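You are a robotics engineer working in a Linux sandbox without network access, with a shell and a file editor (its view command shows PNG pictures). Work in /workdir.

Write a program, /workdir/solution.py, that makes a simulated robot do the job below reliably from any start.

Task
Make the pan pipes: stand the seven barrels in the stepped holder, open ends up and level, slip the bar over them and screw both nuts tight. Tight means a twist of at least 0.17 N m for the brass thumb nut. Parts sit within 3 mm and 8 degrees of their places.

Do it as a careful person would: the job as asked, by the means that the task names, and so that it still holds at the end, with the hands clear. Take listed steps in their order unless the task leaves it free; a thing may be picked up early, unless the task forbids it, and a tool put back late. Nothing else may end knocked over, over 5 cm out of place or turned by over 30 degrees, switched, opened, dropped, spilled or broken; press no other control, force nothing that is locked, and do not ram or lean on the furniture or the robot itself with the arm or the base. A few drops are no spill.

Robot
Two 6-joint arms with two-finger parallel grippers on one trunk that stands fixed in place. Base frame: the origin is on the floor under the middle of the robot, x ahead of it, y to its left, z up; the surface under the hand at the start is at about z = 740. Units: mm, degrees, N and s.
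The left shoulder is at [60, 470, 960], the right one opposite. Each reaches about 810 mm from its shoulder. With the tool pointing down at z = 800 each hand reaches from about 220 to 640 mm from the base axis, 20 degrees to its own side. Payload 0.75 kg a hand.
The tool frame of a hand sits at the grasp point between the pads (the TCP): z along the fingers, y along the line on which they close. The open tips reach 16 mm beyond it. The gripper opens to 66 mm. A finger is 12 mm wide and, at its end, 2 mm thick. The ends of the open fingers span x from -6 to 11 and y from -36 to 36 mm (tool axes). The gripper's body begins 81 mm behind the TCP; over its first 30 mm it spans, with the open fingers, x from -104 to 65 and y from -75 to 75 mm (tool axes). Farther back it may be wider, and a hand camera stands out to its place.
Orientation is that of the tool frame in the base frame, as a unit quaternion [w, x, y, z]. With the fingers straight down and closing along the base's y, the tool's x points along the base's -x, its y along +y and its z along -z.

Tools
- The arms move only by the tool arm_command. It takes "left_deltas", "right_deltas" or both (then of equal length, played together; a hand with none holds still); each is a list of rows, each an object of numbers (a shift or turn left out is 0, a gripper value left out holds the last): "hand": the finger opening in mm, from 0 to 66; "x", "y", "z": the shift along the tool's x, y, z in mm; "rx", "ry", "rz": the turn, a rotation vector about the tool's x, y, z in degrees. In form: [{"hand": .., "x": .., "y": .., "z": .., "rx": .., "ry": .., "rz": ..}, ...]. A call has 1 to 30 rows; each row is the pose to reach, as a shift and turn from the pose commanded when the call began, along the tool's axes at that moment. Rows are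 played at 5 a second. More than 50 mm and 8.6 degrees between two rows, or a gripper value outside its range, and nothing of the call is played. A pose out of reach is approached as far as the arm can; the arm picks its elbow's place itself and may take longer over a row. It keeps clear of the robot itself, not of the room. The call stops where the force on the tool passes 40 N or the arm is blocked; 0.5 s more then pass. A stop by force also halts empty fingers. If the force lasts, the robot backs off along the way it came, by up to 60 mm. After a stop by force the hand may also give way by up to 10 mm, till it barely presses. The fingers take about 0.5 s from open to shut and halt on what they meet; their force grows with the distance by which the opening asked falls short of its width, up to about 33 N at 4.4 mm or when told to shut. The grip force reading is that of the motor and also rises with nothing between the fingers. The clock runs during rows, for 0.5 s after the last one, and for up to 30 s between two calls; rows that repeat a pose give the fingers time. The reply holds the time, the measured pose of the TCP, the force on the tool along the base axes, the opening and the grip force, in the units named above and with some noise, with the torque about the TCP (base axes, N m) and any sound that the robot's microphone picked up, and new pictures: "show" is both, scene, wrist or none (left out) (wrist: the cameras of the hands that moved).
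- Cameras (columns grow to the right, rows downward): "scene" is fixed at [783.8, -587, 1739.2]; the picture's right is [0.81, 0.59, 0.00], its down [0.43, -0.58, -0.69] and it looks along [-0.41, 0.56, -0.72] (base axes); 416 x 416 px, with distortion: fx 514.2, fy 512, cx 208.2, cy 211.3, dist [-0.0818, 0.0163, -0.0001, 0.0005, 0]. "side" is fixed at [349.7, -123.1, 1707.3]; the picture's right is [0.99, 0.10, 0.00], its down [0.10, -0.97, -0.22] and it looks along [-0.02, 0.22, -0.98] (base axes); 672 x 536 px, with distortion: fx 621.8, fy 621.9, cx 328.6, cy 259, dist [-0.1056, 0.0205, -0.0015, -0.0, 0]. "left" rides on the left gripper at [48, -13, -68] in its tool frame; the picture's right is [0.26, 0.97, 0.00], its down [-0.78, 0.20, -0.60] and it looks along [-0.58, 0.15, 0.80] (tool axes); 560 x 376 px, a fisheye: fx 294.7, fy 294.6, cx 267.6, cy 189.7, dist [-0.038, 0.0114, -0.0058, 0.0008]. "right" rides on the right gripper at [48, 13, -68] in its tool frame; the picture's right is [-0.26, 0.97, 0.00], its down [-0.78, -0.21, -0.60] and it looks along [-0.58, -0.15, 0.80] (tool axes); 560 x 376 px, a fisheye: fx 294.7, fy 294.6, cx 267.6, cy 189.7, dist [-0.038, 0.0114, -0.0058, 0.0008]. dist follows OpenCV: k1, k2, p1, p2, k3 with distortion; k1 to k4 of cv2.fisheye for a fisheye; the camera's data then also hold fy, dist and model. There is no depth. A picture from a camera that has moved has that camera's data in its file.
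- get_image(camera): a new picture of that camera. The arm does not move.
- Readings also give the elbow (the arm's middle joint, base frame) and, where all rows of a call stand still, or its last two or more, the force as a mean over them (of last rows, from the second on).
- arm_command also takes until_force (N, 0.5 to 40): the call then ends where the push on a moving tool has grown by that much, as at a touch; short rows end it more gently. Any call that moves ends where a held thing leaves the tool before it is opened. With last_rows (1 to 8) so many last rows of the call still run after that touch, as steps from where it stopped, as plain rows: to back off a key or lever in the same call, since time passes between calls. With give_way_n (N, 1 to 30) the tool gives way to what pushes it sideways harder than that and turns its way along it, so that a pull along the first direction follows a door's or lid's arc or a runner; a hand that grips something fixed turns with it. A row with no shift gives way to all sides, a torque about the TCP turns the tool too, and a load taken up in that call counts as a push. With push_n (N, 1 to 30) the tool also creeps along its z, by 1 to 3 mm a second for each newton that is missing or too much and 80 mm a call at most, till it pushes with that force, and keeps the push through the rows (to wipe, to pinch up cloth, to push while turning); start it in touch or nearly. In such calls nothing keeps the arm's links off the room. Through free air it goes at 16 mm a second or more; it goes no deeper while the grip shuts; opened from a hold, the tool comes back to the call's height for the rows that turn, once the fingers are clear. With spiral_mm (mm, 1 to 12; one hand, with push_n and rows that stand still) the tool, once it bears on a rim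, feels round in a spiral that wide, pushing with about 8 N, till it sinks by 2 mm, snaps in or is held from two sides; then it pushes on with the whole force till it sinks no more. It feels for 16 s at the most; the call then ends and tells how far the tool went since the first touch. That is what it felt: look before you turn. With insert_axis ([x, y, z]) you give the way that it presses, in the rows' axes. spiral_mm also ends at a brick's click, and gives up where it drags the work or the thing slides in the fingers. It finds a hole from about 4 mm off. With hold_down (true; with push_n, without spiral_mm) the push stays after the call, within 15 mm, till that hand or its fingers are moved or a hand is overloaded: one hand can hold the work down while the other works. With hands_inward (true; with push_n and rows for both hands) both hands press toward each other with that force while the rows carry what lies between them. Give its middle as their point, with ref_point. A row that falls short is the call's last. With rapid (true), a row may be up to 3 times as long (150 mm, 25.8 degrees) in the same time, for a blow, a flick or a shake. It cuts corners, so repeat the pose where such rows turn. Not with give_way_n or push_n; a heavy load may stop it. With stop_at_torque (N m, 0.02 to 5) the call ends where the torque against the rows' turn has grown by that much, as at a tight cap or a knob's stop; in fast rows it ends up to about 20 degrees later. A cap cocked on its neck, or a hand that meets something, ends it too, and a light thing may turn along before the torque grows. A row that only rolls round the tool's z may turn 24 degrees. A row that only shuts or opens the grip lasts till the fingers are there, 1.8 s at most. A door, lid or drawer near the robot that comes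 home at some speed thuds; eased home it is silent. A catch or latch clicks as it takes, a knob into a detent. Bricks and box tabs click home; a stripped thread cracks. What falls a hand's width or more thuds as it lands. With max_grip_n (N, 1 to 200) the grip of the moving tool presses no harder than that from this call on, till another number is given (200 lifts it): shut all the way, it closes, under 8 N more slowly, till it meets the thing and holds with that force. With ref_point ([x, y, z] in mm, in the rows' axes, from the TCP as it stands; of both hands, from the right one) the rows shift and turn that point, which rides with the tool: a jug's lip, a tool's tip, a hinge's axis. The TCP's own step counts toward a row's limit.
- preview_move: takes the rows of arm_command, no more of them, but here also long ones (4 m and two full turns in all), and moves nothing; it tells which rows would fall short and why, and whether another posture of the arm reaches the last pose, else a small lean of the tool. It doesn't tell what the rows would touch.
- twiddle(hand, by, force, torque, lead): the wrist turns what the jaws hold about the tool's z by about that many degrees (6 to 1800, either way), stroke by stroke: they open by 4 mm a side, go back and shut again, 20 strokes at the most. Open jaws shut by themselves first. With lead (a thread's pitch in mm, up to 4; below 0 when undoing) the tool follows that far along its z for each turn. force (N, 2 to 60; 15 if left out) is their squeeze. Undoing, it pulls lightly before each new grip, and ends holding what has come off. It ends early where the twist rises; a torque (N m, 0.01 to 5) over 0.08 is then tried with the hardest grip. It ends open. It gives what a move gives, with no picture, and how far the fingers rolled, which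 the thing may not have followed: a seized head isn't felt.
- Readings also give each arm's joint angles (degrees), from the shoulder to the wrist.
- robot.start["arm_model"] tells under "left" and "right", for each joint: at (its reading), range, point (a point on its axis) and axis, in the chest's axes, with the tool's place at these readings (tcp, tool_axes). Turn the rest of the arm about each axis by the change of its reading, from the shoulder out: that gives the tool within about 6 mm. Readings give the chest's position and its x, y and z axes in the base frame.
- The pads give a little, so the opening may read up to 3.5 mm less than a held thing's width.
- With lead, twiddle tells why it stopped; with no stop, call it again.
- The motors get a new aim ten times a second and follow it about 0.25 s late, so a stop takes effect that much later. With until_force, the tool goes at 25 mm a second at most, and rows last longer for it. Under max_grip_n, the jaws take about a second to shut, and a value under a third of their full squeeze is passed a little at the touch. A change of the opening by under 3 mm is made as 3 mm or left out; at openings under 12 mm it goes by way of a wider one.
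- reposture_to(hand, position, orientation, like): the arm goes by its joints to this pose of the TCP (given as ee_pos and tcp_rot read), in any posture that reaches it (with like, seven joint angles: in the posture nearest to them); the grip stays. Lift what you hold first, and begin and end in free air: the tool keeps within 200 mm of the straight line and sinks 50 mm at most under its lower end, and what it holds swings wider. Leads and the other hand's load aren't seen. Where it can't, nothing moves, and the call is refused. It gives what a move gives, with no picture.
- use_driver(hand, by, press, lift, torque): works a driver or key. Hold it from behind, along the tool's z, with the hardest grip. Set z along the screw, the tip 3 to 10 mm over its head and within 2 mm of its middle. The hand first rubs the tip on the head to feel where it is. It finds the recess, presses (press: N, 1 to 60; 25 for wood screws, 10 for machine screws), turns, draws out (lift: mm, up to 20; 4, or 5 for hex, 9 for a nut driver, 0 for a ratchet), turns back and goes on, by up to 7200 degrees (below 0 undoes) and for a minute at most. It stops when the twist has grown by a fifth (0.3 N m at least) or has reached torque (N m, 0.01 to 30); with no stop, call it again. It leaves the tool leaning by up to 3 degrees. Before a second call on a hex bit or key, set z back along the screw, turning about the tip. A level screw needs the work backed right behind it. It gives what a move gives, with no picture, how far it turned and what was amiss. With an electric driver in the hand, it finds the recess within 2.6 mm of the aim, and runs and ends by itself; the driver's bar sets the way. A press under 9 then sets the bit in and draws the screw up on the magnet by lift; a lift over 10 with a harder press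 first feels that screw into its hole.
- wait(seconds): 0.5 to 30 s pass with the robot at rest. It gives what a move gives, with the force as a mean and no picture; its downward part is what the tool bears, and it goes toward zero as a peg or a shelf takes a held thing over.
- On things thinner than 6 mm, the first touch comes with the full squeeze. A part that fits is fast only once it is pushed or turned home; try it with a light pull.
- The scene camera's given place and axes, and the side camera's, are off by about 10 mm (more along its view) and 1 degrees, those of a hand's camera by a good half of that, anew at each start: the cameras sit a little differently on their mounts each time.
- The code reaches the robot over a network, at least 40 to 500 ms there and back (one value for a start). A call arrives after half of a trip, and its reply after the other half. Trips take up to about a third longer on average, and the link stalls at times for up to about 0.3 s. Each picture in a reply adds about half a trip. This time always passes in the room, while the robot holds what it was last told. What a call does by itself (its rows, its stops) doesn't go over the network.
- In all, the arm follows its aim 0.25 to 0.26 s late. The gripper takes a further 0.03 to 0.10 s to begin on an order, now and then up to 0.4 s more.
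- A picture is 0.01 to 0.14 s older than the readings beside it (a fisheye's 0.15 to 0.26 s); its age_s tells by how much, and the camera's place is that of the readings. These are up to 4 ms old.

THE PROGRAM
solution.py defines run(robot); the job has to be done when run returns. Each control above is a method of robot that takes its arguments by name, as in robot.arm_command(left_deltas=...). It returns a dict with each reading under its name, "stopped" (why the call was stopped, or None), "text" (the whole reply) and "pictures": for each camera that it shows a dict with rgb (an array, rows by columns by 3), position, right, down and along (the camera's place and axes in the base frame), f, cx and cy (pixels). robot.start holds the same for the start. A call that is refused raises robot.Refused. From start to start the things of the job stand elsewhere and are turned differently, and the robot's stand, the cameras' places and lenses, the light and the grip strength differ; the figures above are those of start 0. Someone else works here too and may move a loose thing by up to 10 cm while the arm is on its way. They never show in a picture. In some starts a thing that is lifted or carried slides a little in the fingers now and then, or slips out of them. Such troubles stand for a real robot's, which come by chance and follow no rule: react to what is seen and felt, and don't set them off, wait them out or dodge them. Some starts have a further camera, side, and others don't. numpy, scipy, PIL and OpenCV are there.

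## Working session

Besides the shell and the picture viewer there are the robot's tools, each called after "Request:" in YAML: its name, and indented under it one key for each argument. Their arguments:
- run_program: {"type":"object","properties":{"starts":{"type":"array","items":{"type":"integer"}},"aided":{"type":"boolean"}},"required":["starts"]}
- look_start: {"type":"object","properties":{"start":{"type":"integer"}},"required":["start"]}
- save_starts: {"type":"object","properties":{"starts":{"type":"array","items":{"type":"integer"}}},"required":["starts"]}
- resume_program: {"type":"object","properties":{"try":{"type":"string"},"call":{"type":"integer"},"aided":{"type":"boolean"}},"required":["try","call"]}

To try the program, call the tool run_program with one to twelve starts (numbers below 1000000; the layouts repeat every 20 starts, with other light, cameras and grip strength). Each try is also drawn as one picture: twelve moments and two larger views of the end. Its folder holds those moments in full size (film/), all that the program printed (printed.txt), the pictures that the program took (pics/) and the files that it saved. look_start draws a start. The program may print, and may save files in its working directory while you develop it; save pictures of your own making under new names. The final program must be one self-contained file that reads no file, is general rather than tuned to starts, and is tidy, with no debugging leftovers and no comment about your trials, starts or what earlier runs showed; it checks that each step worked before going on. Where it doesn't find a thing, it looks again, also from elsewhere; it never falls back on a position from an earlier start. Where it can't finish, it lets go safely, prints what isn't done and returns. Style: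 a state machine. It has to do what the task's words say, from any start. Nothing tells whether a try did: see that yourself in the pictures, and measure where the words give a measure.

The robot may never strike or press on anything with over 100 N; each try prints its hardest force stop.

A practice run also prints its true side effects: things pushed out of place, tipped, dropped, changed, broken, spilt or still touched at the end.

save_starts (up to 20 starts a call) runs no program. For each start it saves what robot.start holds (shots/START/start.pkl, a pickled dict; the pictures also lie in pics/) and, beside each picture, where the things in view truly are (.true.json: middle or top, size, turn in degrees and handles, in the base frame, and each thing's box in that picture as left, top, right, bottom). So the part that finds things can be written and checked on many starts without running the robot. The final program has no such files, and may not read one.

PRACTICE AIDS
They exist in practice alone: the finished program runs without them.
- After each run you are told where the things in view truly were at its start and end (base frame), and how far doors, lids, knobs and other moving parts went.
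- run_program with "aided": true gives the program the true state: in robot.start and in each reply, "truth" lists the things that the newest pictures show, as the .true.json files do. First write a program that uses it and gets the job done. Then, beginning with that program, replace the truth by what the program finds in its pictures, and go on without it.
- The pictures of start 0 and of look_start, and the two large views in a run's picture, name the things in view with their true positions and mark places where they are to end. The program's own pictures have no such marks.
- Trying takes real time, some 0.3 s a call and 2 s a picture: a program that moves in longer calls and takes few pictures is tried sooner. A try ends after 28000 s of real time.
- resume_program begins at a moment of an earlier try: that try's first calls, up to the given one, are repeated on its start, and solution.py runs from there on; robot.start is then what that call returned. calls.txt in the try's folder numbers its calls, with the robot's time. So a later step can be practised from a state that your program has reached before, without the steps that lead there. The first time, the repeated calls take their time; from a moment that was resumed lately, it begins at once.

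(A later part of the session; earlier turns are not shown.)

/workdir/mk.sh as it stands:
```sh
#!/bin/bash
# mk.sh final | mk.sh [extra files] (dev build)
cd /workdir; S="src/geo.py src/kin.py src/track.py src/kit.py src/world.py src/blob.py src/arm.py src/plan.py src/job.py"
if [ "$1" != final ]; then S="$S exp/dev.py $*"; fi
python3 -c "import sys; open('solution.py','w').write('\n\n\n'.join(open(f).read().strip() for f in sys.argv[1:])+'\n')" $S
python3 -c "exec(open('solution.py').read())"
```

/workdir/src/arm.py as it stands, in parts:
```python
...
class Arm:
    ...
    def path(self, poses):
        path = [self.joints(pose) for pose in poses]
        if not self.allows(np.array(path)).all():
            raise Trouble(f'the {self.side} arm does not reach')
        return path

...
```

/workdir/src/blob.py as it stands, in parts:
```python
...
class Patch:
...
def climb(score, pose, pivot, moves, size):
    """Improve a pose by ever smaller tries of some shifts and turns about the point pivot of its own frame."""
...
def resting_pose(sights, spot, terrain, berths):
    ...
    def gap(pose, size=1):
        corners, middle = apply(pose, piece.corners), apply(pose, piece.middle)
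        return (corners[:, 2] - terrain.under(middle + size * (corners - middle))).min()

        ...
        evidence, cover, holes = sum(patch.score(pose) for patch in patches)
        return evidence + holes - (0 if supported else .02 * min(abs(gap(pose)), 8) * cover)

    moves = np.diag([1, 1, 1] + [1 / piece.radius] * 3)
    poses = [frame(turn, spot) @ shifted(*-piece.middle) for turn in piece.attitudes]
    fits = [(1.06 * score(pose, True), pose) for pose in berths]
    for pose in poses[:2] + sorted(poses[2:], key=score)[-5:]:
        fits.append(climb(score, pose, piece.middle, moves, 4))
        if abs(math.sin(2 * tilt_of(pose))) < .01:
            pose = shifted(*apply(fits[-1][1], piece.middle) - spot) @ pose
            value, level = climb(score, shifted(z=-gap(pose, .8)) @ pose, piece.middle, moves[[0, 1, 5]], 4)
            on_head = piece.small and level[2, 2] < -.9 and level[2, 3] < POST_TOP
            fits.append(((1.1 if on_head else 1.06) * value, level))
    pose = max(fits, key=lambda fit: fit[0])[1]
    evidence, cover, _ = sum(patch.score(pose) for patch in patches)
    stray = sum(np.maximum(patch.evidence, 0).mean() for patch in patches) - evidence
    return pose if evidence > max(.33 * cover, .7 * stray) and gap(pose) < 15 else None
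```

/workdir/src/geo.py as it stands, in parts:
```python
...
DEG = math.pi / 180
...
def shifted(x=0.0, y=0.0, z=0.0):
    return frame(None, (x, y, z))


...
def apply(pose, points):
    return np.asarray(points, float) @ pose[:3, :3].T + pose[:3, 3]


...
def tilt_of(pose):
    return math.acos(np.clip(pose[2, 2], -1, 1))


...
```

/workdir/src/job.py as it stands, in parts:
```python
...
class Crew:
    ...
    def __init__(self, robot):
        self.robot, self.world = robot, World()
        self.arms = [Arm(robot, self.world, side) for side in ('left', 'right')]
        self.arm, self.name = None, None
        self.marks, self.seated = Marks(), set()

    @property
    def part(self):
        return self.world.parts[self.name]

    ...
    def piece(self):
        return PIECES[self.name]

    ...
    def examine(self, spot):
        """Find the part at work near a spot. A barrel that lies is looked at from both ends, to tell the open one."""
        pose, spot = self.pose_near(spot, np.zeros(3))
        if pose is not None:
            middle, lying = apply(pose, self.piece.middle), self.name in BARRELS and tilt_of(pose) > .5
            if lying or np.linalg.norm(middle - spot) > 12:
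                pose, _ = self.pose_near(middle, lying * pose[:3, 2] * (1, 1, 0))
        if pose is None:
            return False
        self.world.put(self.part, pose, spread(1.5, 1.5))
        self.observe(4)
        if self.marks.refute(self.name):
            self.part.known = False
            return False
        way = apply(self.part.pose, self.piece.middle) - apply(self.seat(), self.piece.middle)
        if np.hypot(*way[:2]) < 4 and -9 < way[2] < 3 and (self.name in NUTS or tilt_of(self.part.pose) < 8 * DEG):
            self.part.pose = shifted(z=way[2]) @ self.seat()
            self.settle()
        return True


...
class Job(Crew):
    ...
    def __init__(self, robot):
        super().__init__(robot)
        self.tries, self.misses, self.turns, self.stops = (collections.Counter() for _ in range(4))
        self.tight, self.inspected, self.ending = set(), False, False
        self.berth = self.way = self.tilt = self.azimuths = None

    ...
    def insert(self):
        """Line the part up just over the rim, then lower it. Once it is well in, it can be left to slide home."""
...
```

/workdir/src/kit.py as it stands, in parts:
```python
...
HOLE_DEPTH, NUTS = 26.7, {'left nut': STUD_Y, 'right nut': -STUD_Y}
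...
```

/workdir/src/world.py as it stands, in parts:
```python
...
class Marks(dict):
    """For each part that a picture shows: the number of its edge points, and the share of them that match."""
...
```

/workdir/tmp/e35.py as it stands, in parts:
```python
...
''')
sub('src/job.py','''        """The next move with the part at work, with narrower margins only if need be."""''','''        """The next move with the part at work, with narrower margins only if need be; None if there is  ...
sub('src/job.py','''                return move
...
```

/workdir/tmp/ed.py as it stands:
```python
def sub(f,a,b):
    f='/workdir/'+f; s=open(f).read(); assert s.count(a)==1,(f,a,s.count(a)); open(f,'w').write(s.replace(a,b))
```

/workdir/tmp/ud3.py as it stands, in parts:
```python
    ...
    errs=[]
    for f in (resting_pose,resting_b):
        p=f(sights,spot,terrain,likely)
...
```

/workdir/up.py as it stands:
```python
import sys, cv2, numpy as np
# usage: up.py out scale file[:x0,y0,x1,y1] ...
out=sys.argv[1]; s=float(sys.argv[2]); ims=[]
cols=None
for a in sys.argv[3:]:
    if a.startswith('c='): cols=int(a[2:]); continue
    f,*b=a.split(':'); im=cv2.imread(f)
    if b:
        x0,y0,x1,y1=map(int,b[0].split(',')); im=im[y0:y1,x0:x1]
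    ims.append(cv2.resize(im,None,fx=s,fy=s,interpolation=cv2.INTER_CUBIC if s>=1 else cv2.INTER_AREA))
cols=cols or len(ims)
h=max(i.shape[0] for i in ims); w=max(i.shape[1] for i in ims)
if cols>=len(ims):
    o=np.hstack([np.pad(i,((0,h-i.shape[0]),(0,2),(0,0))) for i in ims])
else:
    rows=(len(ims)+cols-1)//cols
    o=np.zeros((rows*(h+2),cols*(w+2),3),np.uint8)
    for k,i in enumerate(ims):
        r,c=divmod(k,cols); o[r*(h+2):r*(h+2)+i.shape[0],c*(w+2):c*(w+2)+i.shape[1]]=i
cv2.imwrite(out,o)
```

```bash
cd /workdir; python3 - <<'EOF'
import sys; sys.path.insert(0,'tmp')
from ed import sub
sub('src/blob.py','''        if abs(math.sin(2 * tilt_of(pose))) < .01:
            pose = shifted(*apply(fits[-1][1], piece.middle) - spot) @ pose
            value, level = climb(score, shifted(z=-gap(pose, .8)) @ pose, piece.middle, moves[[0, 1, 5]], 4)
''','''        if abs(math.sin(2 * tilt_of(pose))) > .01:
            continue
        for start in (pose, shifted(*apply(fits[-1][1], piece.middle) - spot) @ pose):
            value, level = climb(score, shifted(z=-gap(start, .8)) @ start, piece.middle, moves[[0, 1, 5]], 4)
''')
sub('src/job.py','''        self.marks, self.seated = Marks(), set()
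''','''        self.marks, self.seated, self.turns = Marks(), set(), collections.Counter()
''')
sub('src/job.py','''        self.tries, self.misses, self.turns, self.stops = (collections.Counter() for _ in range(4))
''','''        self.tries, self.misses, self.stops = (collections.Counter() for _ in range(3))
''')
sub('src/job.py','''        if np.hypot(*way[:2]) < 4 and -9 < way[2] < 3 and (self.name in NUTS or tilt_of(self.part.pose) < 8 * DEG):
''','''        upright = self.turns[self.name] > 0 or tilt_of(self.part.pose) < (30 if self.name in NUTS else 8) * DEG
        if np.hypot(*way[:2]) < 4 and -9 < way[2] < 3 and upright:
''')
EOF
sed -n '/^def resting_pose/,$p' src/blob.py
sed -i 's/for f in (resting_pose,resting_b)/for f in (resting_pose,)/' tmp/ud3.py
(timeout 560 python3 tmp/ud5.py runs/025_start0 runs/030_start* > tmp/ud5_0.txt 2>&1 ;  timeout 560 python3 tmp/ud3.py 0 > tmp/ud3_0.txt) & timeout 560 python3 tmp/ud3.py 1 > tmp/ud3_1.txt; wait; cat tmp/ud5_0.txt; sort -n tmp/ud3_?.txt
```

```text
def resting_pose(sights, spot, terrain, berths):
    """The pose at rest, maybe one of the berths, that explains these sights best; None if no pose does.

    Level rests are favoured, and more so a nut on its head, whose flanks then mirror the ground instead of paint.
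    """
    piece = sights[0].piece
    patches = [sight.patch(spot) for sight in sights]

    def gap(pose, size=1):
        corners, middle = apply(pose, piece.corners), apply(pose, piece.middle)
        return (corners[:, 2] - terrain.under(middle + size * (corners - middle))).min()

    def score(pose, supported=False):
        evidence, cover, holes = sum(patch.score(pose) for patch in patches)
        return evidence + holes - (0 if supported else .02 * min(abs(gap(pose)), 8) * cover)

    moves = np.diag([1, 1, 1] + [1 / piece.radius] * 3)
    poses = [frame(turn, spot) @ shifted(*-piece.middle) for turn in piece.attitudes]
    fits = [(1.06 * score(pose, True), pose) for pose in berths]
    for pose in poses[:2] + sorted(poses[2:], key=score)[-5:]:
        fits.append(climb(score, pose, piece.middle, moves, 4))
        if abs(math.sin(2 * tilt_of(pose))) > .01:
            continue
        for start in (pose, shifted(*apply(fits[-1][1], piece.middle) - spot) @ pose):
            value, level = climb(score, shifted(z=-gap(start, .8)) @ start, piece.middle, moves[[0, 1, 5]], 4)
            on_head = piece.small and level[2, 2] < -.9 and level[2, 3] < POST_TOP
            fits.append(((1.1 if on_head else 1.06) * value, level))
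    pose = max(fits, key=lambda fit: fit[0])[1]
    evidence, cover, _ = sum(patch.score(pose) for patch in patches)
    stray = sum(np.maximum(patch.evidence, 0).mean() for patch in patches) - evidence
    return pose if evidence > max(.33 * cover, .7 * stray) and gap(pose) < 15 else None


s/025_start0 51 orange (array([   0., -190.,   60.]), 0)  | tilt 0 d 0.4 ax [-0.01  0.  ] | tilt 0 d 0.4 ax [-0.01  0.  ]
s/030_start0 34 red (array([45., 51., 74.]), 0)  | tilt 0 d 0.2 ax [-0.  0.] | tilt 0 d 0.2 ax [-0.  0.]
s/030_start0 39 red (array([45., 51., 74.]), 0)  | tilt 0 d 0.4 ax [-0.  0.] | tilt 0 d 0.4 ax [-0.  0.]
/030_start15 187 purple (array([-41., 293.,   6.]), 90)  | tilt 91 d 1.3 ax [-0.23  0.97] | tilt 90 d 1.2 ax [-0.24  0.97]
/030_start16 148 blue (array([-12.,  63.,  48.]), 0)  | tilt 0 d 0.6 ax [0. 0.] | tilt 0 d 0.6 ax [0. 0.]
/030_start16 215 purple (array([208., -32.,   6.]), 90)  | tilt 90 d 0.6 ax [0.55 0.83] | tilt 90 d 0.6 ax [0.55 0.83]
s/030_start4 154 red (array([ 29., 168.,  17.]), 90)  | tilt 90 d 18.3 ax [ 0.25 -0.97] | tilt 90 d 18.3 ax [ 0.25 -0.97]
s/030_start5 142 green (array([45.,  0., 88.]), 0)  | tilt 0 d 0.6 ax [-0.  0.] | tilt 0 d 0.6 ax [-0.  0.]
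s/030_start5 149 green (array([45.,  0., 88.]), 0)  | tilt 0 d 0.7 ax [-0.  0.] | tilt 0 d 0.7 ax [-0.  0.]
s/030_start5 197 purple (array([ 46.,  66., 135.]), 0)  | tilt 0 d 0.6 ax [0. 0.] | tilt 0 d 0.5 ax [0. 0.]
s/030_start5 203 purple (array([ 46.,  66., 135.]), 0)  | tilt 0 d 0.5 ax [0. 0.] | tilt 0 d 0.5 ax [0. 0.]
s/030_start5 284 bar (array([ -7., -13.,  15.]), 0)  | tilt 0 d 0.5 ax [0. 0.] | tilt 0 d 0.5 ax [0. 0.]
s/030_start5 290 bar (array([ -7., -13.,  15.]), 0)  | tilt 0 d 0.5 ax [0. 0.] | tilt 0 d 0.5 ax [0. 0.]
s/030_start6 34 red (array([ 59., 129.,  66.]), 0)  | tilt 0 d 1.4 ax [0. 0.] | tilt 0 d 1.4 ax [0. 0.]
s/030_start6 39 red (array([ 59., 129.,  66.]), 0)  | tilt 0 d 0.4 ax [0. 0.] | tilt 0 d 0.4 ax [0. 0.]
s/030_start6 182 blue (array([-22.,  25.,  28.]), 71)  | tilt 109 d 0.5 ax [0.91 0.26] | tilt 109 d 0.5 ax [0.91 0.26]
2 037_start0 301 (array([ 45.,  87., 117.]), 180)  | tilt 90 d 5.1
3 037_start0 305 (array([ 45.,  87., 117.]), 180)  | tilt 176 d 0.4
15 037_start1 350 (array([ 36.,  65., 124.]), 127)  | tilt 117 d 0.7
126 037_start4 417 (array([ 42., 138.,  23.]), 52)  | tilt 57 d 0.5
```

```bash
cd /workdir; cat exp/x_drop.py; for d in runs/030_start*; do echo "## $d"; grep -E "DROPPED|RECOVERED|GAVE|END|CAPPED|Not done|pan pipes|Traceback|^[a-z ]+: " $d/printed.txt | cut -c1-170 | head -40; done
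```

```text
_carry=Job.carry; DONE=set(); DROPS={}
def carry(s):
    if not DROPS:
        rng=np.random.default_rng(int(abs(s.robot.start['left_ee_pos'][0])*10+abs(s.robot.start['right_ee_pos'][1])*100)+SEED)
        for n in rng.choice(list(BARRELS),NB,replace=False): DROPS[str(n)]=rng.uniform(.05,1)
        DROPS['bar']=rng.uniform(.05,1); print('DROPS',DROPS)
    if s.name in DROPS and s.name not in DONE:
        DONE.add(s.name); f=DROPS[s.name]
        _,_,s.berth,s.way=s.plan(s.part.pose,s.arm)
        goal=s.arm.joints(s.raised(s.over_target(s.berth.lead_in+30))); s.rise()
        s.swing(s.arm.tool(s.arm.q+(goal-s.arm.q)*f))
        s.arm.still(3,hand=s.piece.width+12); s.arm.still(3,hand=0); s.robot.wait(seconds=2)
        o=s.robot.get_image(camera='scene'); key='brown bar' if s.name=='bar' else s.name+' felt'
        print('DROPPED',s.name,'%.2f'%f,P(s.world.pose_of(s.name)),[(t['centre'],t['tilt'],t.get('yaw')) for t in o.get('truth') or [] if key in t['name']])
    return _carry(s)
carry.__name__='carry'; Job.carry=carry
_choose=Job.choose
def choose(s):
    st=_choose(s)
    return s.leave if s.name in NUTS else st
Job.choose=choose
SEED=0; NB=2; CAP=2200
## runs/030_start0
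DROPPED red 0.98 [ 47.7  51.2 145.1] z[ 0.  -0.  57.3] [([443.0, 146.0, 814.0], 0, -9.0)]
red: it slipped out
DROPPED pink 0.27 [  65.  -183.1  146. ] z[ 0.2  4.4 57.1] [([463.0, -86.0, 780.0], 0, -104.0)]
pink: it slipped out
## runs/030_start15
DROPPED purple 0.49 [ 45.5  91.2 144.6] z[-0.7 -3.6 57.2] [([407.0, 338.0, 746.0], 90, -166.0)]
purple: it slipped out
purple: no grip takes it there
purple: no grip takes it there
purple: no grip takes it there
purple: no grip takes it there
purple: no grip takes it there
purple: no grip takes it there
purple: no grip takes it there
purple: no grip takes it there
purple: no grip takes it there
purple: no grip takes it there
purple: no grip takes it there
purple: no grip takes it there
purple: no grip takes it there
purple: no grip takes it there
purple: no grip takes it there
Not done: purple, pink, bar, left nut, right nut
END t 475.0 calls 203 real 448
## runs/030_start16
DROPPED blue 0.41 [-12.1  62.7 153.1] z[ 0.  -0.2 57.3] [([336.0, 158.0, 788.0], 0, -121.0)]
blue: it slipped out
DROPPED purple 0.71 [ 49.8  28.4 151.1] z[ 0.2 -0.5 57.3] [([556.0, 63.0, 746.0], 90, -34.0)]
purple: it slipped out
purple: no grip takes it there
purple: no grip takes it there
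purple: no grip takes it there
purple: no grip takes it there
purple: no grip takes it there
purple: no grip takes it there
purple: no grip takes it there
purple: no grip takes it there
purple: no grip takes it there
purple: no grip takes it there
purple: no grip takes it there
purple: no grip takes it there
purple: no grip takes it there
purple: no grip takes it there
purple: no grip takes it there
Not done: purple, pink, bar, left nut, right nut
END t 620.0 calls 233 real 554
## runs/030_start4
DROPPED red 0.58 [ 56.1  99.  145.5] z[ 0.1 -1.  57.3] [([427.0, 313.0, 757.0], 90, -165.0)]
red: it slipped out
red: it is nowhere to be seen
red: it is nowhere to be seen
red: it is nowhere to be seen
red: it is nowhere to be seen
red: it is nowhere to be seen
red: it is nowhere to be seen
red: it is nowhere to be seen
red: it is nowhere to be seen
red: it is nowhere to be seen
red: it is nowhere to be seen
red: it is nowhere to be seen
red: it is nowhere to be seen
Not done: red, orange, yellow, green, blue, purple, pink, bar, left nut, right nut
END t 1732.1 calls 393 real 1295
## runs/030_start5
orange: it did not go in
DROPPED green 1.00 [ 45.3   1.7 142.1] z[-0.1 -0.7 57.3] [([393.0, 45.0, 828.0], 0, -74.0)]
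green: it slipped out
DROPPED purple 0.53 [ 45.7  67.8 154.7] z[ 0.6 -0.6 57.3] [([394.0, 111.0, 875.0], 0, -106.0)]
purple: it slipped out
DROPPED bar 0.47 [ -6.5 -14.2 148.7] z[ 0.7 -0.3 57.3] [([341.0, 32.0, 755.0], 0, -90.0)]
bar: it slipped out
bar: no grip takes it there
bar: no grip takes it there
bar: no grip takes it there
bar: no grip takes it there
bar: no grip takes it there
bar: no grip takes it there
bar: no grip takes it there
bar: no grip takes it there
bar: no grip takes it there
bar: no grip takes it there
bar: no grip takes it there
bar: no grip takes it there
bar: no grip takes it there
bar: no grip takes it there
bar: no grip takes it there
Not done: bar, left nut, right nut
END t 791.3 calls 306 real 675
## runs/030_start6
DROPPED red 0.26 [ 60.3 129.6 145.6] z[-0.7 -0.4 57.3] [([457.0, 174.0, 806.0], 0, -63.0)]
red: it slipped out
DROPPED blue 0.83 [ 34.4   2.8 146.8] z[ 0.4 -0.8 57.3] [([376.0, 70.0, 768.0], 71, -95.0)]
blue: it slipped out
blue: no grip takes it there
blue: no grip takes it there
blue: no grip takes it there
blue: no grip takes it there
blue: no grip takes it there
blue: no grip takes it there
blue: no grip takes it there
blue: no grip takes it there
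blue: no grip takes it there
blue: no grip takes it there
blue: no grip takes it there
blue: no grip takes it there
blue: no grip takes it there
blue: no grip takes it there
blue: no grip takes it there
Not done: blue, purple, pink, bar, left nut, right nut
END t 506.0 calls 199 real 463
```

```bash
cd /workdir; for d in runs/02[5679]_start* runs/03[1-47]_start*; do x=$(grep -E "slipped out|slid in|fingers missed|not where it should" $d/printed.txt | sort | uniq -c | tr '\n' ';' | tr -s ' '); [ -n "$x" ] && echo "$(basename $d) $x"; done
```

```text
025_start0  1 orange: it is not where it should be; 1 right nut: it is not where it should be;
025_start2  2 right nut: the fingers missed it;
025_start3  1 left nut: it slipped out; 13 right nut: it is not where it should be;
025_start4  1 right nut: it slid in the fingers;
026_start1  5 yellow: it slid in the fingers; 1 yellow: the fingers missed it;
026_start2  2 left nut: it slid in the fingers;
027_start12  1 left nut: it is not where it should be; 1 left nut: it slid in the fingers; 1 left nut: it slipped out; 1 left nut: the fingers missed it; 1 right nut: it slipped out; 3 right nut: the fingers missed it;
027_start2  3 right nut: the fingers missed it;
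031_start143  1 left nut: it is not where it should be;
031_start164  1 left nut: it is not where it should be;
033_start308  1 right nut: it is not where it should be; 1 right nut: it slipped out;
033_start359  1 left nut: it is not where it should be;
034_start473  1 left nut: it is not where it should be;
034_start494  1 right nut: it is not where it should be;
034_start537  1 left nut: it is not where it should be;
037_start0  2 left nut: it slipped out; 2 right nut: it slipped out;
037_start1  4 left nut: it slipped out; 4 right nut: it slipped out;
037_start12  1 left nut: it is not where it should be; 4 left nut: it slipped out; 2 right nut: it slipped out;
037_start13  1 left nut: it is not where it should be; 4 left nut: it slipped out; 1 right nut: it slipped out;
037_start15  1 left nut: it slid in the fingers; 4 left nut: it slipped out; 2 right nut: it slipped out;
037_start17  1 left nut: it is not where it should be; 3 left nut: it slipped out; 2 right nut: it is not where it should be; 4 right nut: it slipped out;
037_start19  5 left nut: it slipped out; 2 right nut: it slipped out;
037_start2  4 left nut: it slipped out; 2 right nut: it slipped out;
037_start4  4 left nut: it slipped out; 4 right nut: it slipped out;
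037_start7  3 left nut: it slipped out; 4 right nut: it slipped out;
```

```bash
cd /workdir; ./mk.sh final; awk 'length>120' solution.py | wc -l; python3 -m pyflakes solution.py 2>&1 | head; cat tmp/smoke.py | head -30; cp solution.py old/final_038.py; rm -rf old/src_038; cp -r src old/src_038; cat tmp/sum.sh; cat tmp/cum.py; rm -f tmp/ud.pkl
```

```text
0
python3.13: No module named pyflakes
import pickle,sys,collections
exec(open('/workdir/solution.py').read())
def unstream(name):
    f=open(name,'rb'); out=[]
    while True:
        try: out.append(pickle.load(f))
        except (EOFError,pickle.UnpicklingError): return out
L=unstream('/workdir/runs/'+sys.argv[1]+'/log.pkl'); N=int(sys.argv[2])
class R:
    start=L[0][2]; i=0
    class Refused(Exception): pass
    def go(s,name,k):
        s.i+=1
        if s.i>N: print('replayed',N); raise SystemExit
        if L[s.i][0]!=name or L[s.i][1].get('show')!=k.get('show'): print('diverged at',s.i,name,L[s.i][0]); raise SystemExit
        return L[s.i][2]
    def arm_command(s,**k): return s.go('arm_command',k)
    def get_image(s,**k): return s.go('get_image',k)
run(R())
#!/bin/bash
# short trace
for r in "$@"; do echo "#### $r"; grep -v "^\.\.\." runs/$r/printed.txt | grep -v '^  look\|^      \|^== \(recover\|carry\|insert\|spin\|tighten\|pick\|search\|reach\)' | cut -c1-150 | uniq -c | sed 's/^ *//' ; done
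exec(open('/workdir/exp/lib.py').read())
for r in sys.argv[1:]:
    try: L=unstream(f'/workdir/runs/{r}/log.pkl')
    except Exception as e: print(r,e); continue
    tr=L[0][2].get('truth')
    if not tr: print(r,'unaided'); continue
    h=np.array([t for t in tr if 'holder' in t['name']][0]['centre'],float)
    for sgn in (1,-1):
        seq=[]
        for i,(n,k,o) in enumerate(L):
            for t in o.get('truth') or []:
                c=np.array(t['centre'])
                if 'nut' in t['name'] and np.hypot(*(c-h-(0,88*sgn,0))[:2])<9 and 855<c[2]<864.5:
                    side='left' if 'left_deltas' in k else 'right'
                    tq=None
                    if side+'_moment' in o:
                        w,x,y,z=o[side+'_tcp_rot']; R=Rotation.from_quat([x,y,z,w]).as_matrix(); tq=-R[:,2]@o[side+'_moment']
                    seq.append((i,t['yaw'],c[2],tq,o.get(side+'_grip_width'),o.get(side+'_grip_force'),o.get('stopped')))
        if not seq: continue
        cum=0; out=[]; 
        for a,b in zip(seq,seq[1:]):
            d=(a[1]-b[1]+90)%360-90; cum+=d
            if b[4] and b[4]<26 and cum>1850: out.append(f"{cum:.0f}[{b[1]:.0f}]:{b[3]:.2f}{'S' if b[6] else ''}")
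        print(r,sgn,'yaw0',seq[0][1],'z0',seq[0][2],'grip',max(s[5] or 0 for s in seq),'total',cum,' '.join(out))
```

Request:
run_program:
  starts: [573,597,600,621,642,663,684,705,726,747]

```text
start 573: the program ran to its end; ended at 1810 s after 587 calls; force stops 0; side effects: none; picture: runs/038_start573/film.png
truly, at the start (base frame, mm): red felt pen barrel middle [458.0, 205.0, 806.0], turned -90.0 degrees; orange felt pen barrel middle [398.0, -145.0, 800.0], turned -90.0 degrees; yellow felt pen barrel middle [458.0, -115.0, 794.0], turned -90.0 degrees; green felt pen barrel middle [458.0, 265.0, 792.0], turned -90.0 degrees; blue felt pen barrel middle [338.0, 175.0, 788.0], turned -90.0 degrees; purple felt pen barrel middle [398.0, 235.0, 784.0], turned -90.0 degrees; pink felt pen barrel middle [458.0, -175.0, 780.0], turned -90.0 degrees; slotted brown bar middle [348.0, 25.0, 763.0], turned -90.0 degrees; brass thumb nut middle [499.0, 187.0, 758.0], turned 94.0 degrees; brass thumb nut middle [424.0, -210.0, 758.0], turned -88.0 degrees; stepped pipe holder middle [443.0, 45.0, 806.0], turned -90.0 degrees; pan pipes kit board middle [398.0, 45.0, 758.0], turned -90.0 degrees
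truly, at the end (base frame, mm): red felt pen barrel middle [444.0, 95.0, 814.0], turned 0.0 degrees; orange felt pen barrel middle [444.0, 78.0, 820.0], turned -165.0 degrees; yellow felt pen barrel middle [443.0, 61.0, 826.0], turned 2.0 degrees; green felt pen barrel middle [443.0, 44.0, 828.0], turned -60.0 degrees; blue felt pen barrel middle [443.0, 27.0, 832.0], turned 0.0 degrees; purple felt pen barrel middle [443.0, 10.0, 836.0], turned -75.0 degrees; pink felt pen barrel middle [443.0, -7.0, 840.0], turned -105.0 degrees; slotted brown bar middle [443.0, 45.0, 846.0], turned -90.0 degrees; brass thumb nut middle [443.0, 133.0, 857.0], turned -125.0 degrees; brass thumb nut middle [443.0, -43.0, 857.0], turned 111.0 degrees; orange t-shirt middle [694.0, -444.0, 776.0], its own corners (two of the hem, then the upper outer ends) [[698.0, -523.0, 745.0], [690.0, -451.0, 745.0], [792.0, -395.0, 745.0], [617.0, -499.0, 745.0]], the middle of its top edge [717.0, -360.0, 749.0], 20% lying open
left nut: tight; 3 strokes met 0.18 N m, after 6.2 turns
right nut: tight; 3 strokes met 0.18 N m, after 6.3 turns
The pan pipes are made.

start 597: the program ran to its end; ended at 1902 s after 633 calls; force stops 0; side effects: none; picture: runs/038_start597/film.png
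truly, at the start (base frame, mm): red felt pen barrel middle [408.0, 205.0, 806.0], turned -90.0 degrees; orange felt pen barrel middle [348.0, -145.0, 800.0], turned -90.0 degrees; yellow felt pen barrel middle [408.0, -115.0, 794.0], turned -90.0 degrees; green felt pen barrel middle [408.0, 265.0, 792.0], turned -90.0 degrees; blue felt pen barrel middle [288.0, 175.0, 788.0], turned -90.0 degrees; purple felt pen barrel middle [348.0, 235.0, 784.0], turned -90.0 degrees; pink felt pen barrel middle [408.0, -175.0, 780.0], turned -90.0 degrees; slotted brown bar middle [298.0, 25.0, 763.0], turned -90.0 degrees; brass thumb nut middle [494.0, 188.0, 747.0], turned -76.0 degrees; brass thumb nut middle [372.0, -185.0, 758.0], turned -100.0 degrees; stepped pipe holder middle [393.0, 45.0, 806.0], turned -90.0 degrees; pan pipes kit board middle [348.0, 45.0, 758.0], turned -90.0 degrees
truly, at the end (base frame, mm): red felt pen barrel middle [394.0, 96.0, 814.0], turned 88.0 degrees; orange felt pen barrel middle [394.0, 79.0, 820.0], turned 180.0 degrees; yellow felt pen barrel middle [393.0, 62.0, 826.0], turned -165.0 degrees; green felt pen barrel middle [393.0, 45.0, 828.0], turned -76.0 degrees; blue felt pen barrel middle [393.0, 28.0, 832.0], turned -60.0 degrees; purple felt pen barrel middle [393.0, 11.0, 836.0], turned -85.0 degrees; pink felt pen barrel middle [393.0, -6.0, 840.0], turned -135.0 degrees; slotted brown bar middle [393.0, 44.0, 846.0], turned -90.0 degrees; brass thumb nut middle [393.0, 133.0, 857.0], turned 128.0 degrees; brass thumb nut middle [393.0, -43.0, 857.0], turned -112.0 degrees; orange t-shirt middle [644.0, -444.0, 776.0], its own corners (two of the hem, then the upper outer ends) [[648.0, -523.0, 745.0], [640.0, -451.0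, 745.0], [742.0, -395.0, 745.0], [567.0, -499.0, 745.0]], the middle of its top edge [667.0, -360.0, 749.0], 20% lying open; white washing tub middle [653.0, -447.0, 780.0], turned 0.0 degrees
left nut: tight; 3 strokes met 0.18 N m, after 6.2 turns
right nut: tight; 3 strokes met 0.18 N m, after 6.4 turns
The pan pipes are made.

start 600: the program ran to its end; ended at 1959 s after 704 calls; force stops 0; side effects: none; picture: runs/038_start600/film.png
truly, at the start (base frame, mm): red felt pen barrel middle [458.0, 255.0, 806.0], turned -90.0 degrees; orange felt pen barrel middle [398.0, -95.0, 800.0], turned -90.0 degrees; yellow felt pen barrel middle [458.0, -65.0, 794.0], turned -90.0 degrees; green felt pen barrel middle [458.0, 315.0, 792.0], turned -90.0 degrees; blue felt pen barrel middle [338.0, 225.0, 788.0], turned -90.0 degrees; purple felt pen barrel middle [398.0, 285.0, 784.0], turned -90.0 degrees; pink felt pen barrel middle [458.0, -125.0, 780.0], turned -90.0 degrees; slotted brown bar middle [348.0, 75.0, 763.0], turned -90.0 degrees; brass thumb nut middle [492.0, 296.0, 758.0], turned 108.0 degrees; brass thumb nut middle [305.0, -178.0, 753.0], turned 2.0 degrees; stepped pipe holder middle [443.0, 95.0, 806.0], turned -90.0 degrees; pan pipes kit board middle [398.0, 95.0, 758.0], turned -90.0 degrees
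truly, at the end (base frame, mm): red felt pen barrel middle [444.0, 146.0, 814.0], turned -88.0 degrees; orange felt pen barrel middle [443.0, 129.0, 820.0], turned -120.0 degrees; yellow felt pen barrel middle [444.0, 111.0, 826.0], turned -135.0 degrees; green felt pen barrel middle [443.0, 95.0, 828.0], turned -61.0 degrees; blue felt pen barrel middle [443.0, 78.0, 832.0], turned 65.0 degrees; purple felt pen barrel middle [443.0, 61.0, 836.0], turned -105.0 degrees; pink felt pen barrel middle [443.0, 43.0, 840.0], turned -135.0 degrees; slotted brown bar middle [443.0, 94.0, 846.0], turned -90.0 degrees; brass thumb nut middle [443.0, 183.0, 857.0], turned 169.0 degrees; brass thumb nut middle [443.0, 7.0, 857.0], turned -18.0 degrees
left nut: tight; 3 strokes met 0.18 N m, after 6.2 turns
right nut: tight; 3 strokes met 0.18 N m, after 6.3 turns
The pan pipes are made.

start 621: the program ran to its end; ended at 1952 s after 675 calls; force stops 0; side effects: none; picture: runs/038_start621/film.png
truly, at the start (base frame, mm): red felt pen barrel middle [458.0, 205.0, 806.0], turned -90.0 degrees; orange felt pen barrel middle [398.0, -145.0, 800.0], turned -90.0 degrees; yellow felt pen barrel middle [458.0, -115.0, 794.0], turned -90.0 degrees; green felt pen barrel middle [458.0, 265.0, 792.0], turned -90.0 degrees; blue felt pen barrel middle [338.0, 175.0, 788.0], turned -90.0 degrees; purple felt pen barrel middle [398.0, 235.0, 784.0], turned -90.0 degrees; pink felt pen barrel middle [458.0, -175.0, 780.0], turned -90.0 degrees; slotted brown bar middle [348.0, 25.0, 763.0], turned -90.0 degrees; brass thumb nut middle [497.0, 234.0, 758.0], turned -176.0 degrees; brass thumb nut middle [342.0, -214.0, 758.0], turned -142.0 degrees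; stepped pipe holder middle [443.0, 45.0, 806.0], turned -90.0 degrees; pan pipes kit board middle [398.0, 45.0, 758.0], turned -90.0 degrees
truly, at the end (base frame, mm): red felt pen barrel middle [444.0, 96.0, 814.0], turned -15.0 degrees; orange felt pen barrel middle [443.0, 79.0, 820.0], turned -135.0 degrees; yellow felt pen barrel middle [443.0, 62.0, 826.0], turned -150.0 degrees; green felt pen barrel middle [443.0, 45.0, 828.0], turned -61.0 degrees; blue felt pen barrel middle [444.0, 28.0, 832.0], turned -75.0 degrees; purple felt pen barrel middle [443.0, 12.0, 836.0], turned -94.0 degrees; pink felt pen barrel middle [443.0, -6.0, 840.0], turned -135.0 degrees; slotted brown bar middle [443.0, 46.0, 846.0], turned -90.0 degrees; brass thumb nut middle [443.0, 134.0, 857.0], turned 139.0 degrees; brass thumb nut middle [443.0, -42.0, 857.0], turned 93.0 degrees; orange t-shirt middle [694.0, -444.0, 776.0], its own corners (two of the hem, then the upper outer ends) [[698.0, -523.0, 745.0], [690.0, -451.0, 745.0], [792.0, -395.0, 745.0], [617.0, -499.0, 745.0]], the middle of its top edge [717.0, -360.0, 749.0], 20% lying open
yellow: it did not go in
left nut: it is not where it should be
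left nut: tight; 3 strokes met 0.18 N m, after 6.3 turns
right nut: stopped in row 6 (right hand): the held thing left the tool; the commanded pose is now the measured one
right nut: it slipped out
right nut: tight; 3 strokes met 0.18 N m, after 6.2 turns
The pan pipes are made.

start 642: the program ran to its end; ended at 1822 s after 684 calls; force stops 0; side effects: none; picture: runs/038_start642/film.png
truly, at the start (base frame, mm): red felt pen barrel middle [508.0, 205.0, 806.0], turned -90.0 degrees; orange felt pen barrel middle [448.0, -145.0, 800.0], turned -90.0 degrees; yellow felt pen barrel middle [508.0, -115.0, 794.0], turned -90.0 degrees; green felt pen barrel middle [508.0, 265.0, 792.0], turned -90.0 degrees; blue felt pen barrel middle [388.0, 175.0, 788.0], turned -90.0 degrees; purple felt pen barrel middle [448.0, 235.0, 784.0], turned -90.0 degrees; pink felt pen barrel middle [508.0, -175.0, 780.0], turned -90.0 degrees; slotted brown bar middle [398.0, 25.0, 763.0], turned -90.0 degrees; brass thumb nut middle [409.0, 233.0, 758.0], turned 81.0 degrees; brass thumb nut middle [502.0, -275.0, 747.0], turned 123.0 degrees; stepped pipe holder middle [493.0, 45.0, 806.0], turned -90.0 degrees; pan pipes kit board middle [448.0, 45.0, 758.0], turned -90.0 degrees
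truly, at the end (base frame, mm): red felt pen barrel middle [493.0, 95.0, 814.0], turned -1.0 degrees; orange felt pen barrel middle [493.0, 78.0, 820.0], turned -135.0 degrees; yellow felt pen barrel middle [494.0, 61.0, 826.0], turned -105.0 degrees; green felt pen barrel middle [493.0, 44.0, 828.0], turned -64.0 degrees; blue felt pen barrel middle [493.0, 27.0, 832.0], turned -76.0 degrees; purple felt pen barrel middle [493.0, 10.0, 836.0], turned -45.0 degrees; pink felt pen barrel middle [493.0, -7.0, 840.0], turned -105.0 degrees; slotted brown bar middle [493.0, 45.0, 846.0], turned -90.0 degrees; brass thumb nut middle [493.0, 133.0, 857.0], turned 39.0 degrees; brass thumb nut middle [493.0, -43.0, 857.0], turned -146.0 degrees
blue: it did not go in
left nut: tight; 3 strokes met 0.18 N m, after 6.2 turns
right nut: tight; 3 strokes met 0.18 N m, after 6.2 turns
The pan pipes are made.

start 663: the program ran to its end; ended at 1857 s after 683 calls; force stops 0; side effects: none; picture: runs/038_start663/film.png
truly, at the start (base frame, mm): red felt pen barrel middle [408.0, 205.0, 806.0], turned -90.0 degrees; orange felt pen barrel middle [348.0, -145.0, 800.0], turned -90.0 degrees; yellow felt pen barrel middle [408.0, -115.0, 794.0], turned -90.0 degrees; green felt pen barrel middle [408.0, 265.0, 792.0], turned -90.0 degrees; blue felt pen barrel middle [288.0, 175.0, 788.0], turned -90.0 degrees; purple felt pen barrel middle [348.0, 235.0, 784.0], turned -90.0 degrees; pink felt pen barrel middle [408.0, -175.0, 780.0], turned -90.0 degrees; slotted brown bar middle [298.0, 25.0, 763.0], turned -90.0 degrees; brass thumb nut middle [300.0, 236.0, 758.0], turned -54.0 degrees; brass thumb nut middle [285.0, -249.0, 747.0], turned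 85.0 degrees; stepped pipe holder middle [393.0, 45.0, 806.0], turned -90.0 degrees; pan pipes kit board middle [348.0, 45.0, 758.0], turned -90.0 degrees
truly, at the end (base frame, mm): red felt pen barrel middle [394.0, 96.0, 814.0], turned -89.0 degrees; orange felt pen barrel middle [393.0, 79.0, 820.0], turned -151.0 degrees; yellow felt pen barrel middle [393.0, 62.0, 826.0], turned -153.0 degrees; green felt pen barrel middle [393.0, 45.0, 828.0], turned -61.0 degrees; blue felt pen barrel middle [393.0, 28.0, 832.0], turned 14.0 degrees; purple felt pen barrel middle [393.0, 10.0, 836.0], turned -105.0 degrees; pink felt pen barrel middle [393.0, -6.0, 840.0], turned -117.0 degrees; slotted brown bar middle [393.0, 44.0, 846.0], turned -91.0 degrees; brass thumb nut middle [393.0, -43.0, 857.0], turned -19.0 degrees; brass thumb nut middle [393.0, 133.0, 857.0], turned -116.0 degrees; orange t-shirt middle [644.0, -444.0, 776.0], its own corners (two of the hem, then the upper outer ends) [[648.0, -523.0, 745.0], [640.0, -451.0, 745.0], [742.0, -395.0, 745.0], [567.0, -499.0, 745.0]], the middle of its top edge [667.0, -360.0, 749.0], 20% lying open; white washing tub middle [653.0, -447.0, 780.0], turned 0.0 degrees
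bar: it did not go in
left nut: tight; 3 strokes met 0.18 N m, after 6.5 turns
right nut: tight; 3 strokes met 0.18 N m, after 6.6 turns
The pan pipes are made.

start 684: the program ran to its end; ended at 1614 s after 580 calls; force stops 0; side effects: none; picture: runs/038_start684/film.png
truly, at the start (base frame, mm): red felt pen barrel middle [458.0, 305.0, 806.0], turned -90.0 degrees; orange felt pen barrel middle [398.0, -45.0, 800.0], turned -90.0 degrees; yellow felt pen barrel middle [458.0, -15.0, 794.0], turned -90.0 degrees; green felt pen barrel middle [458.0, 365.0, 792.0], turned -90.0 degrees; blue felt pen barrel middle [338.0, 275.0, 788.0], turned -90.0 degrees; purple felt pen barrel middle [398.0, 335.0, 784.0], turned -90.0 degrees; pink felt pen barrel middle [458.0, -75.0, 780.0], turned -90.0 degrees; slotted brown bar middle [348.0, 125.0, 763.0], turned -90.0 degrees; brass thumb nut middle [328.0, 345.0, 758.0], turned 90.0 degrees; brass thumb nut middle [378.0, -152.0, 747.0], turned -64.0 degrees; stepped pipe holder middle [443.0, 145.0, 806.0], turned -90.0 degrees; pan pipes kit board middle [398.0, 145.0, 758.0], turned -90.0 degrees
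truly, at the end (base frame, mm): red felt pen barrel middle [443.0, 196.0, 814.0], turned -28.0 degrees; orange felt pen barrel middle [443.0, 179.0, 820.0], turned 64.0 degrees; yellow felt pen barrel middle [444.0, 162.0, 826.0], turned -135.0 degrees; green felt pen barrel middle [443.0, 145.0, 828.0], turned -45.0 degrees; blue felt pen barrel middle [443.0, 128.0, 832.0], turned 75.0 degrees; purple felt pen barrel middle [443.0, 111.0, 836.0], turned 159.0 degrees; pink felt pen barrel middle [443.0, 94.0, 840.0], turned -118.0 degrees; slotted brown bar middle [443.0, 145.0, 846.0], turned -90.0 degrees; brass thumb nut middle [443.0, 233.0, 857.0], turned 95.0 degrees; brass thumb nut middle [443.0, 57.0, 857.0], turned 29.0 degrees; stepped pipe holder middle [443.0, 145.0, 806.0], turned -90.0 degrees; pan pipes kit board middle [398.0, 145.0, 758.0], turned -90.0 degrees
left nut: tight; 3 strokes met 0.18 N m, after 6.2 turns
right nut: tight; 3 strokes met 0.18 N m, after 6.3 turns
The pan pipes are made.

start 705: the program ran to its end; ended at 1823 s after 597 calls; force stops 0; side effects: none; picture: runs/038_start705/film.png
truly, at the start (base frame, mm): red felt pen barrel middle [408.0, 205.0, 806.0], turned -90.0 degrees; orange felt pen barrel middle [348.0, -145.0, 800.0], turned -90.0 degrees; yellow felt pen barrel middle [408.0, -115.0, 794.0], turned -90.0 degrees; green felt pen barrel middle [408.0, 265.0, 792.0], turned -90.0 degrees; blue felt pen barrel middle [288.0, 175.0, 788.0], turned -90.0 degrees; purple felt pen barrel middle [348.0, 235.0, 784.0], turned -90.0 degrees; pink felt pen barrel middle [408.0, -175.0, 780.0], turned -90.0 degrees; slotted brown bar middle [298.0, 25.0, 763.0], turned -90.0 degrees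; brass thumb nut middle [291.0, 245.0, 758.0], turned -12.0 degrees; brass thumb nut middle [308.0, -203.0, 758.0], turned 36.0 degrees; stepped pipe holder middle [393.0, 45.0, 806.0], turned -90.0 degrees; pan pipes kit board middle [348.0, 45.0, 758.0], turned -90.0 degrees
truly, at the end (base frame, mm): red felt pen barrel middle [394.0, 96.0, 814.0], turned -148.0 degrees; orange felt pen barrel middle [393.0, 78.0, 820.0], turned -151.0 degrees; yellow felt pen barrel middle [393.0, 61.0, 826.0], turned 44.0 degrees; green felt pen barrel middle [393.0, 45.0, 828.0], turned -76.0 degrees; blue felt pen barrel middle [393.0, 27.0, 832.0], turned 15.0 degrees; purple felt pen barrel middle [393.0, 10.0, 836.0], turned -106.0 degrees; pink felt pen barrel middle [393.0, -6.0, 840.0], turned -121.0 degrees; slotted brown bar middle [393.0, 44.0, 846.0], turned -90.0 degrees; brass thumb nut middle [393.0, 133.0, 857.0], turned -9.0 degrees; brass thumb nut middle [393.0, -43.0, 857.0], turned 6.0 degrees; orange t-shirt middle [644.0, -444.0, 776.0], its own corners (two of the hem, then the upper outer ends) [[648.0, -523.0, 745.0], [640.0, -451.0, 745.0], [742.0, -394.0, 745.0], [567.0, -499.0, 745.0]], the middle of its top edge [667.0, -360.0, 749.0], 20% lying open; white washing tub middle [653.0, -447.0, 780.0], turned 0.0 degrees
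left nut: tight; 3 strokes met 0.18 N m, after 6.3 turns
right nut: tight; 3 strokes met 0.18 N m, after 6.4 turns
The pan pipes are made.

start 726: the program ran to its end; ended at 1502 s after 566 calls; force stops 0; side effects: none; picture: runs/038_start726/film.png
truly, at the start (base frame, mm): red felt pen barrel middle [458.0, 205.0, 806.0], turned -90.0 degrees; orange felt pen barrel middle [398.0, -145.0, 800.0], turned -90.0 degrees; yellow felt pen barrel middle [458.0, -115.0, 794.0], turned -90.0 degrees; green felt pen barrel middle [458.0, 265.0, 792.0], turned -90.0 degrees; blue felt pen barrel middle [338.0, 175.0, 788.0], turned -90.0 degrees; purple felt pen barrel middle [398.0, 235.0, 784.0], turned -90.0 degrees; pink felt pen barrel middle [458.0, -175.0, 780.0], turned -90.0 degrees; slotted brown bar middle [348.0, 25.0, 763.0], turned -90.0 degrees; brass thumb nut middle [308.0, 241.0, 758.0], turned -19.0 degrees; brass thumb nut middle [492.0, -214.0, 758.0], turned -123.0 degrees; stepped pipe holder middle [443.0, 45.0, 806.0], turned -90.0 degrees; pan pipes kit board middle [398.0, 45.0, 758.0], turned -90.0 degrees
truly, at the end (base frame, mm): red felt pen barrel middle [443.0, 95.0, 814.0], turned 14.0 degrees; orange felt pen barrel middle [443.0, 78.0, 820.0], turned -165.0 degrees; yellow felt pen barrel middle [444.0, 62.0, 826.0], turned -135.0 degrees; green felt pen barrel middle [443.0, 45.0, 828.0], turned -62.0 degrees; blue felt pen barrel middle [443.0, 27.0, 832.0], turned -15.0 degrees; purple felt pen barrel middle [443.0, 11.0, 836.0], turned -76.0 degrees; pink felt pen barrel middle [443.0, -6.0, 840.0], turned -161.0 degrees; slotted brown bar middle [443.0, 44.0, 846.0], turned -90.0 degrees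; brass thumb nut middle [443.0, 133.0, 857.0], turned -28.0 degrees; brass thumb nut middle [443.0, -43.0, 857.0], turned 123.0 degrees; orange t-shirt middle [694.0, -444.0, 776.0], its own corners (two of the hem, then the upper outer ends) [[698.0, -523.0, 745.0], [690.0, -451.0, 745.0], [792.0, -394.0, 745.0], [617.0, -499.0, 745.0]], the middle of its top edge [717.0, -360.0, 749.0], 20% lying open; white washing tub middle [703.0, -447.0, 780.0], turned 0.0 degrees
left nut: tight; 3 strokes met 0.18 N m, after 6.3 turns
right nut: tight; 3 strokes met 0.18 N m, after 6.2 turns
The pan pipes are made.

start 747: the program ran to its end; ended at 1606 s after 569 calls; force stops 0; side effects: none; picture: runs/038_start747/film.png
truly, at the start (base frame, mm): red felt pen barrel middle [408.0, 205.0, 806.0], turned -90.0 degrees; orange felt pen barrel middle [348.0, -145.0, 800.0], turned -90.0 degrees; yellow felt pen barrel middle [408.0, -115.0, 794.0], turned -90.0 degrees; green felt pen barrel middle [408.0, 265.0, 792.0], turned -90.0 degrees; blue felt pen barrel middle [288.0, 175.0, 788.0], turned -90.0 degrees; purple felt pen barrel middle [348.0, 235.0, 784.0], turned -90.0 degrees; pink felt pen barrel middle [408.0, -175.0, 780.0], turned -90.0 degrees; slotted brown bar middle [298.0, 25.0, 763.0], turned -90.0 degrees; brass thumb nut middle [278.0, 245.0, 758.0], turned 90.0 degrees; brass thumb nut middle [448.0, -211.0, 758.0], turned 171.0 degrees; stepped pipe holder middle [393.0, 45.0, 806.0], turned -90.0 degrees; pan pipes kit board middle [348.0, 45.0, 758.0], turned -90.0 degrees
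truly, at the end (base frame, mm): red felt pen barrel middle [394.0, 96.0, 814.0], turned -57.0 degrees; orange felt pen barrel middle [394.0, 79.0, 820.0], turned -135.0 degrees; yellow felt pen barrel middle [394.0, 62.0, 826.0], turned -156.0 degrees; green felt pen barrel middle [394.0, 45.0, 828.0], turned -64.0 degrees; blue felt pen barrel middle [394.0, 28.0, 832.0], turned 53.0 degrees; purple felt pen barrel middle [394.0, 11.0, 836.0], turned -61.0 degrees; pink felt pen barrel middle [394.0, -5.0, 840.0], turned -135.0 degrees; slotted brown bar middle [393.0, 46.0, 846.0], turned -90.0 degrees; brass thumb nut middle [394.0, 133.0, 857.0], turned 154.0 degrees; brass thumb nut middle [393.0, -43.0, 857.0], turned -113.0 degrees; orange t-shirt middle [644.0, -444.0, 776.0], its own corners (two of the hem, then the upper outer ends) [[648.0, -523.0, 745.0], [640.0, -451.0, 745.0], [742.0, -395.0, 745.0], [567.0, -499.0, 745.0]], the middle of its top edge [667.0, -360.0, 749.0], 20% lying open; white washing tub middle [653.0, -447.0, 780.0], turned 0.0 degrees
left nut: tight; 3 strokes met 0.18 N m, after 6.3 turns
right nut: tight; 3 strokes met 0.18 N m, after 6.3 turns
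The pan pipes are made.
```

```bash
cd /workdir; cat tmp/endview.py; ls runs/038_start621 runs/038_start621/film; python3 tmp/endview.py 038_start{573,597,600,621,642,663,684,705,726,747}
```

```text
import sys,glob,json,os,subprocess,numpy as np,re
# for each run: the latest wrist picture that looks best at the barrels' tops
B={0:(398,95),9:(398,95),11:(398,95),1:(398,45),6:(398,45),13:(398,45),14:(398,45),2:(448,45),12:(448,45),15:(448,45),3:(348,45),5:(348,45),7:(348,45),17:(348,45),4:(398,145),8:(398,145),19:(398,145),10:(348,95),16:(348,95),18:(348,95)}
out=[]
for r in sys.argv[1:]:
    b=B[int(r.split('start')[1])%20]; c=np.array([b[0]+45,b[1],869.]); fs=sorted(glob.glob(f'runs/{r}/pics/*_left.json')+glob.glob(f'runs/{r}/pics/*_right.json'),key=lambda f:int(os.path.basename(f).split('_')[0])); best=(-9,)
    for f in fs[len(fs)*35//100:]:
        d=json.load(open(f)); v=c-np.array(d['position']); dist=np.linalg.norm(v); v/=dist
        s=v@np.array(d['along'])-.3*(v@np.array(d['down']))-.6*v[2]-dist/1500
        if s>best[0]: best=(s,f[:-4]+'png')
    out.append(best[1])
print(out); subprocess.run(['python3','up.py','v/a.png','0.8',*out,'c=3'])
runs/038_start621:
calls.txt
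film
film.png
pics
printed.txt
solution.py

runs/038_start621/film:
00_0s.png
01_52s.png
02_103s.png
03_184s.png
04_284s.png
05_442s.png
06_647s.png
07_807s.png
08_1004s.png
09_1305s.png
10_1616s.png
11_1952s.png
['runs/038_start573/pics/284_left.png', 'runs/038_start597/pics/236_left.png', 'runs/038_start600/pics/278_left.png', 'runs/038_start621/pics/333_left.png', 'runs/038_start642/pics/315_left.png', 'runs/038_start663/pics/295_left.png', 'runs/038_start684/pics/274_left.png', 'runs/038_start705/pics/225_left.png', 'runs/038_start726/pics/264_left.png', 'runs/038_start747/pics/261_left.png']
```

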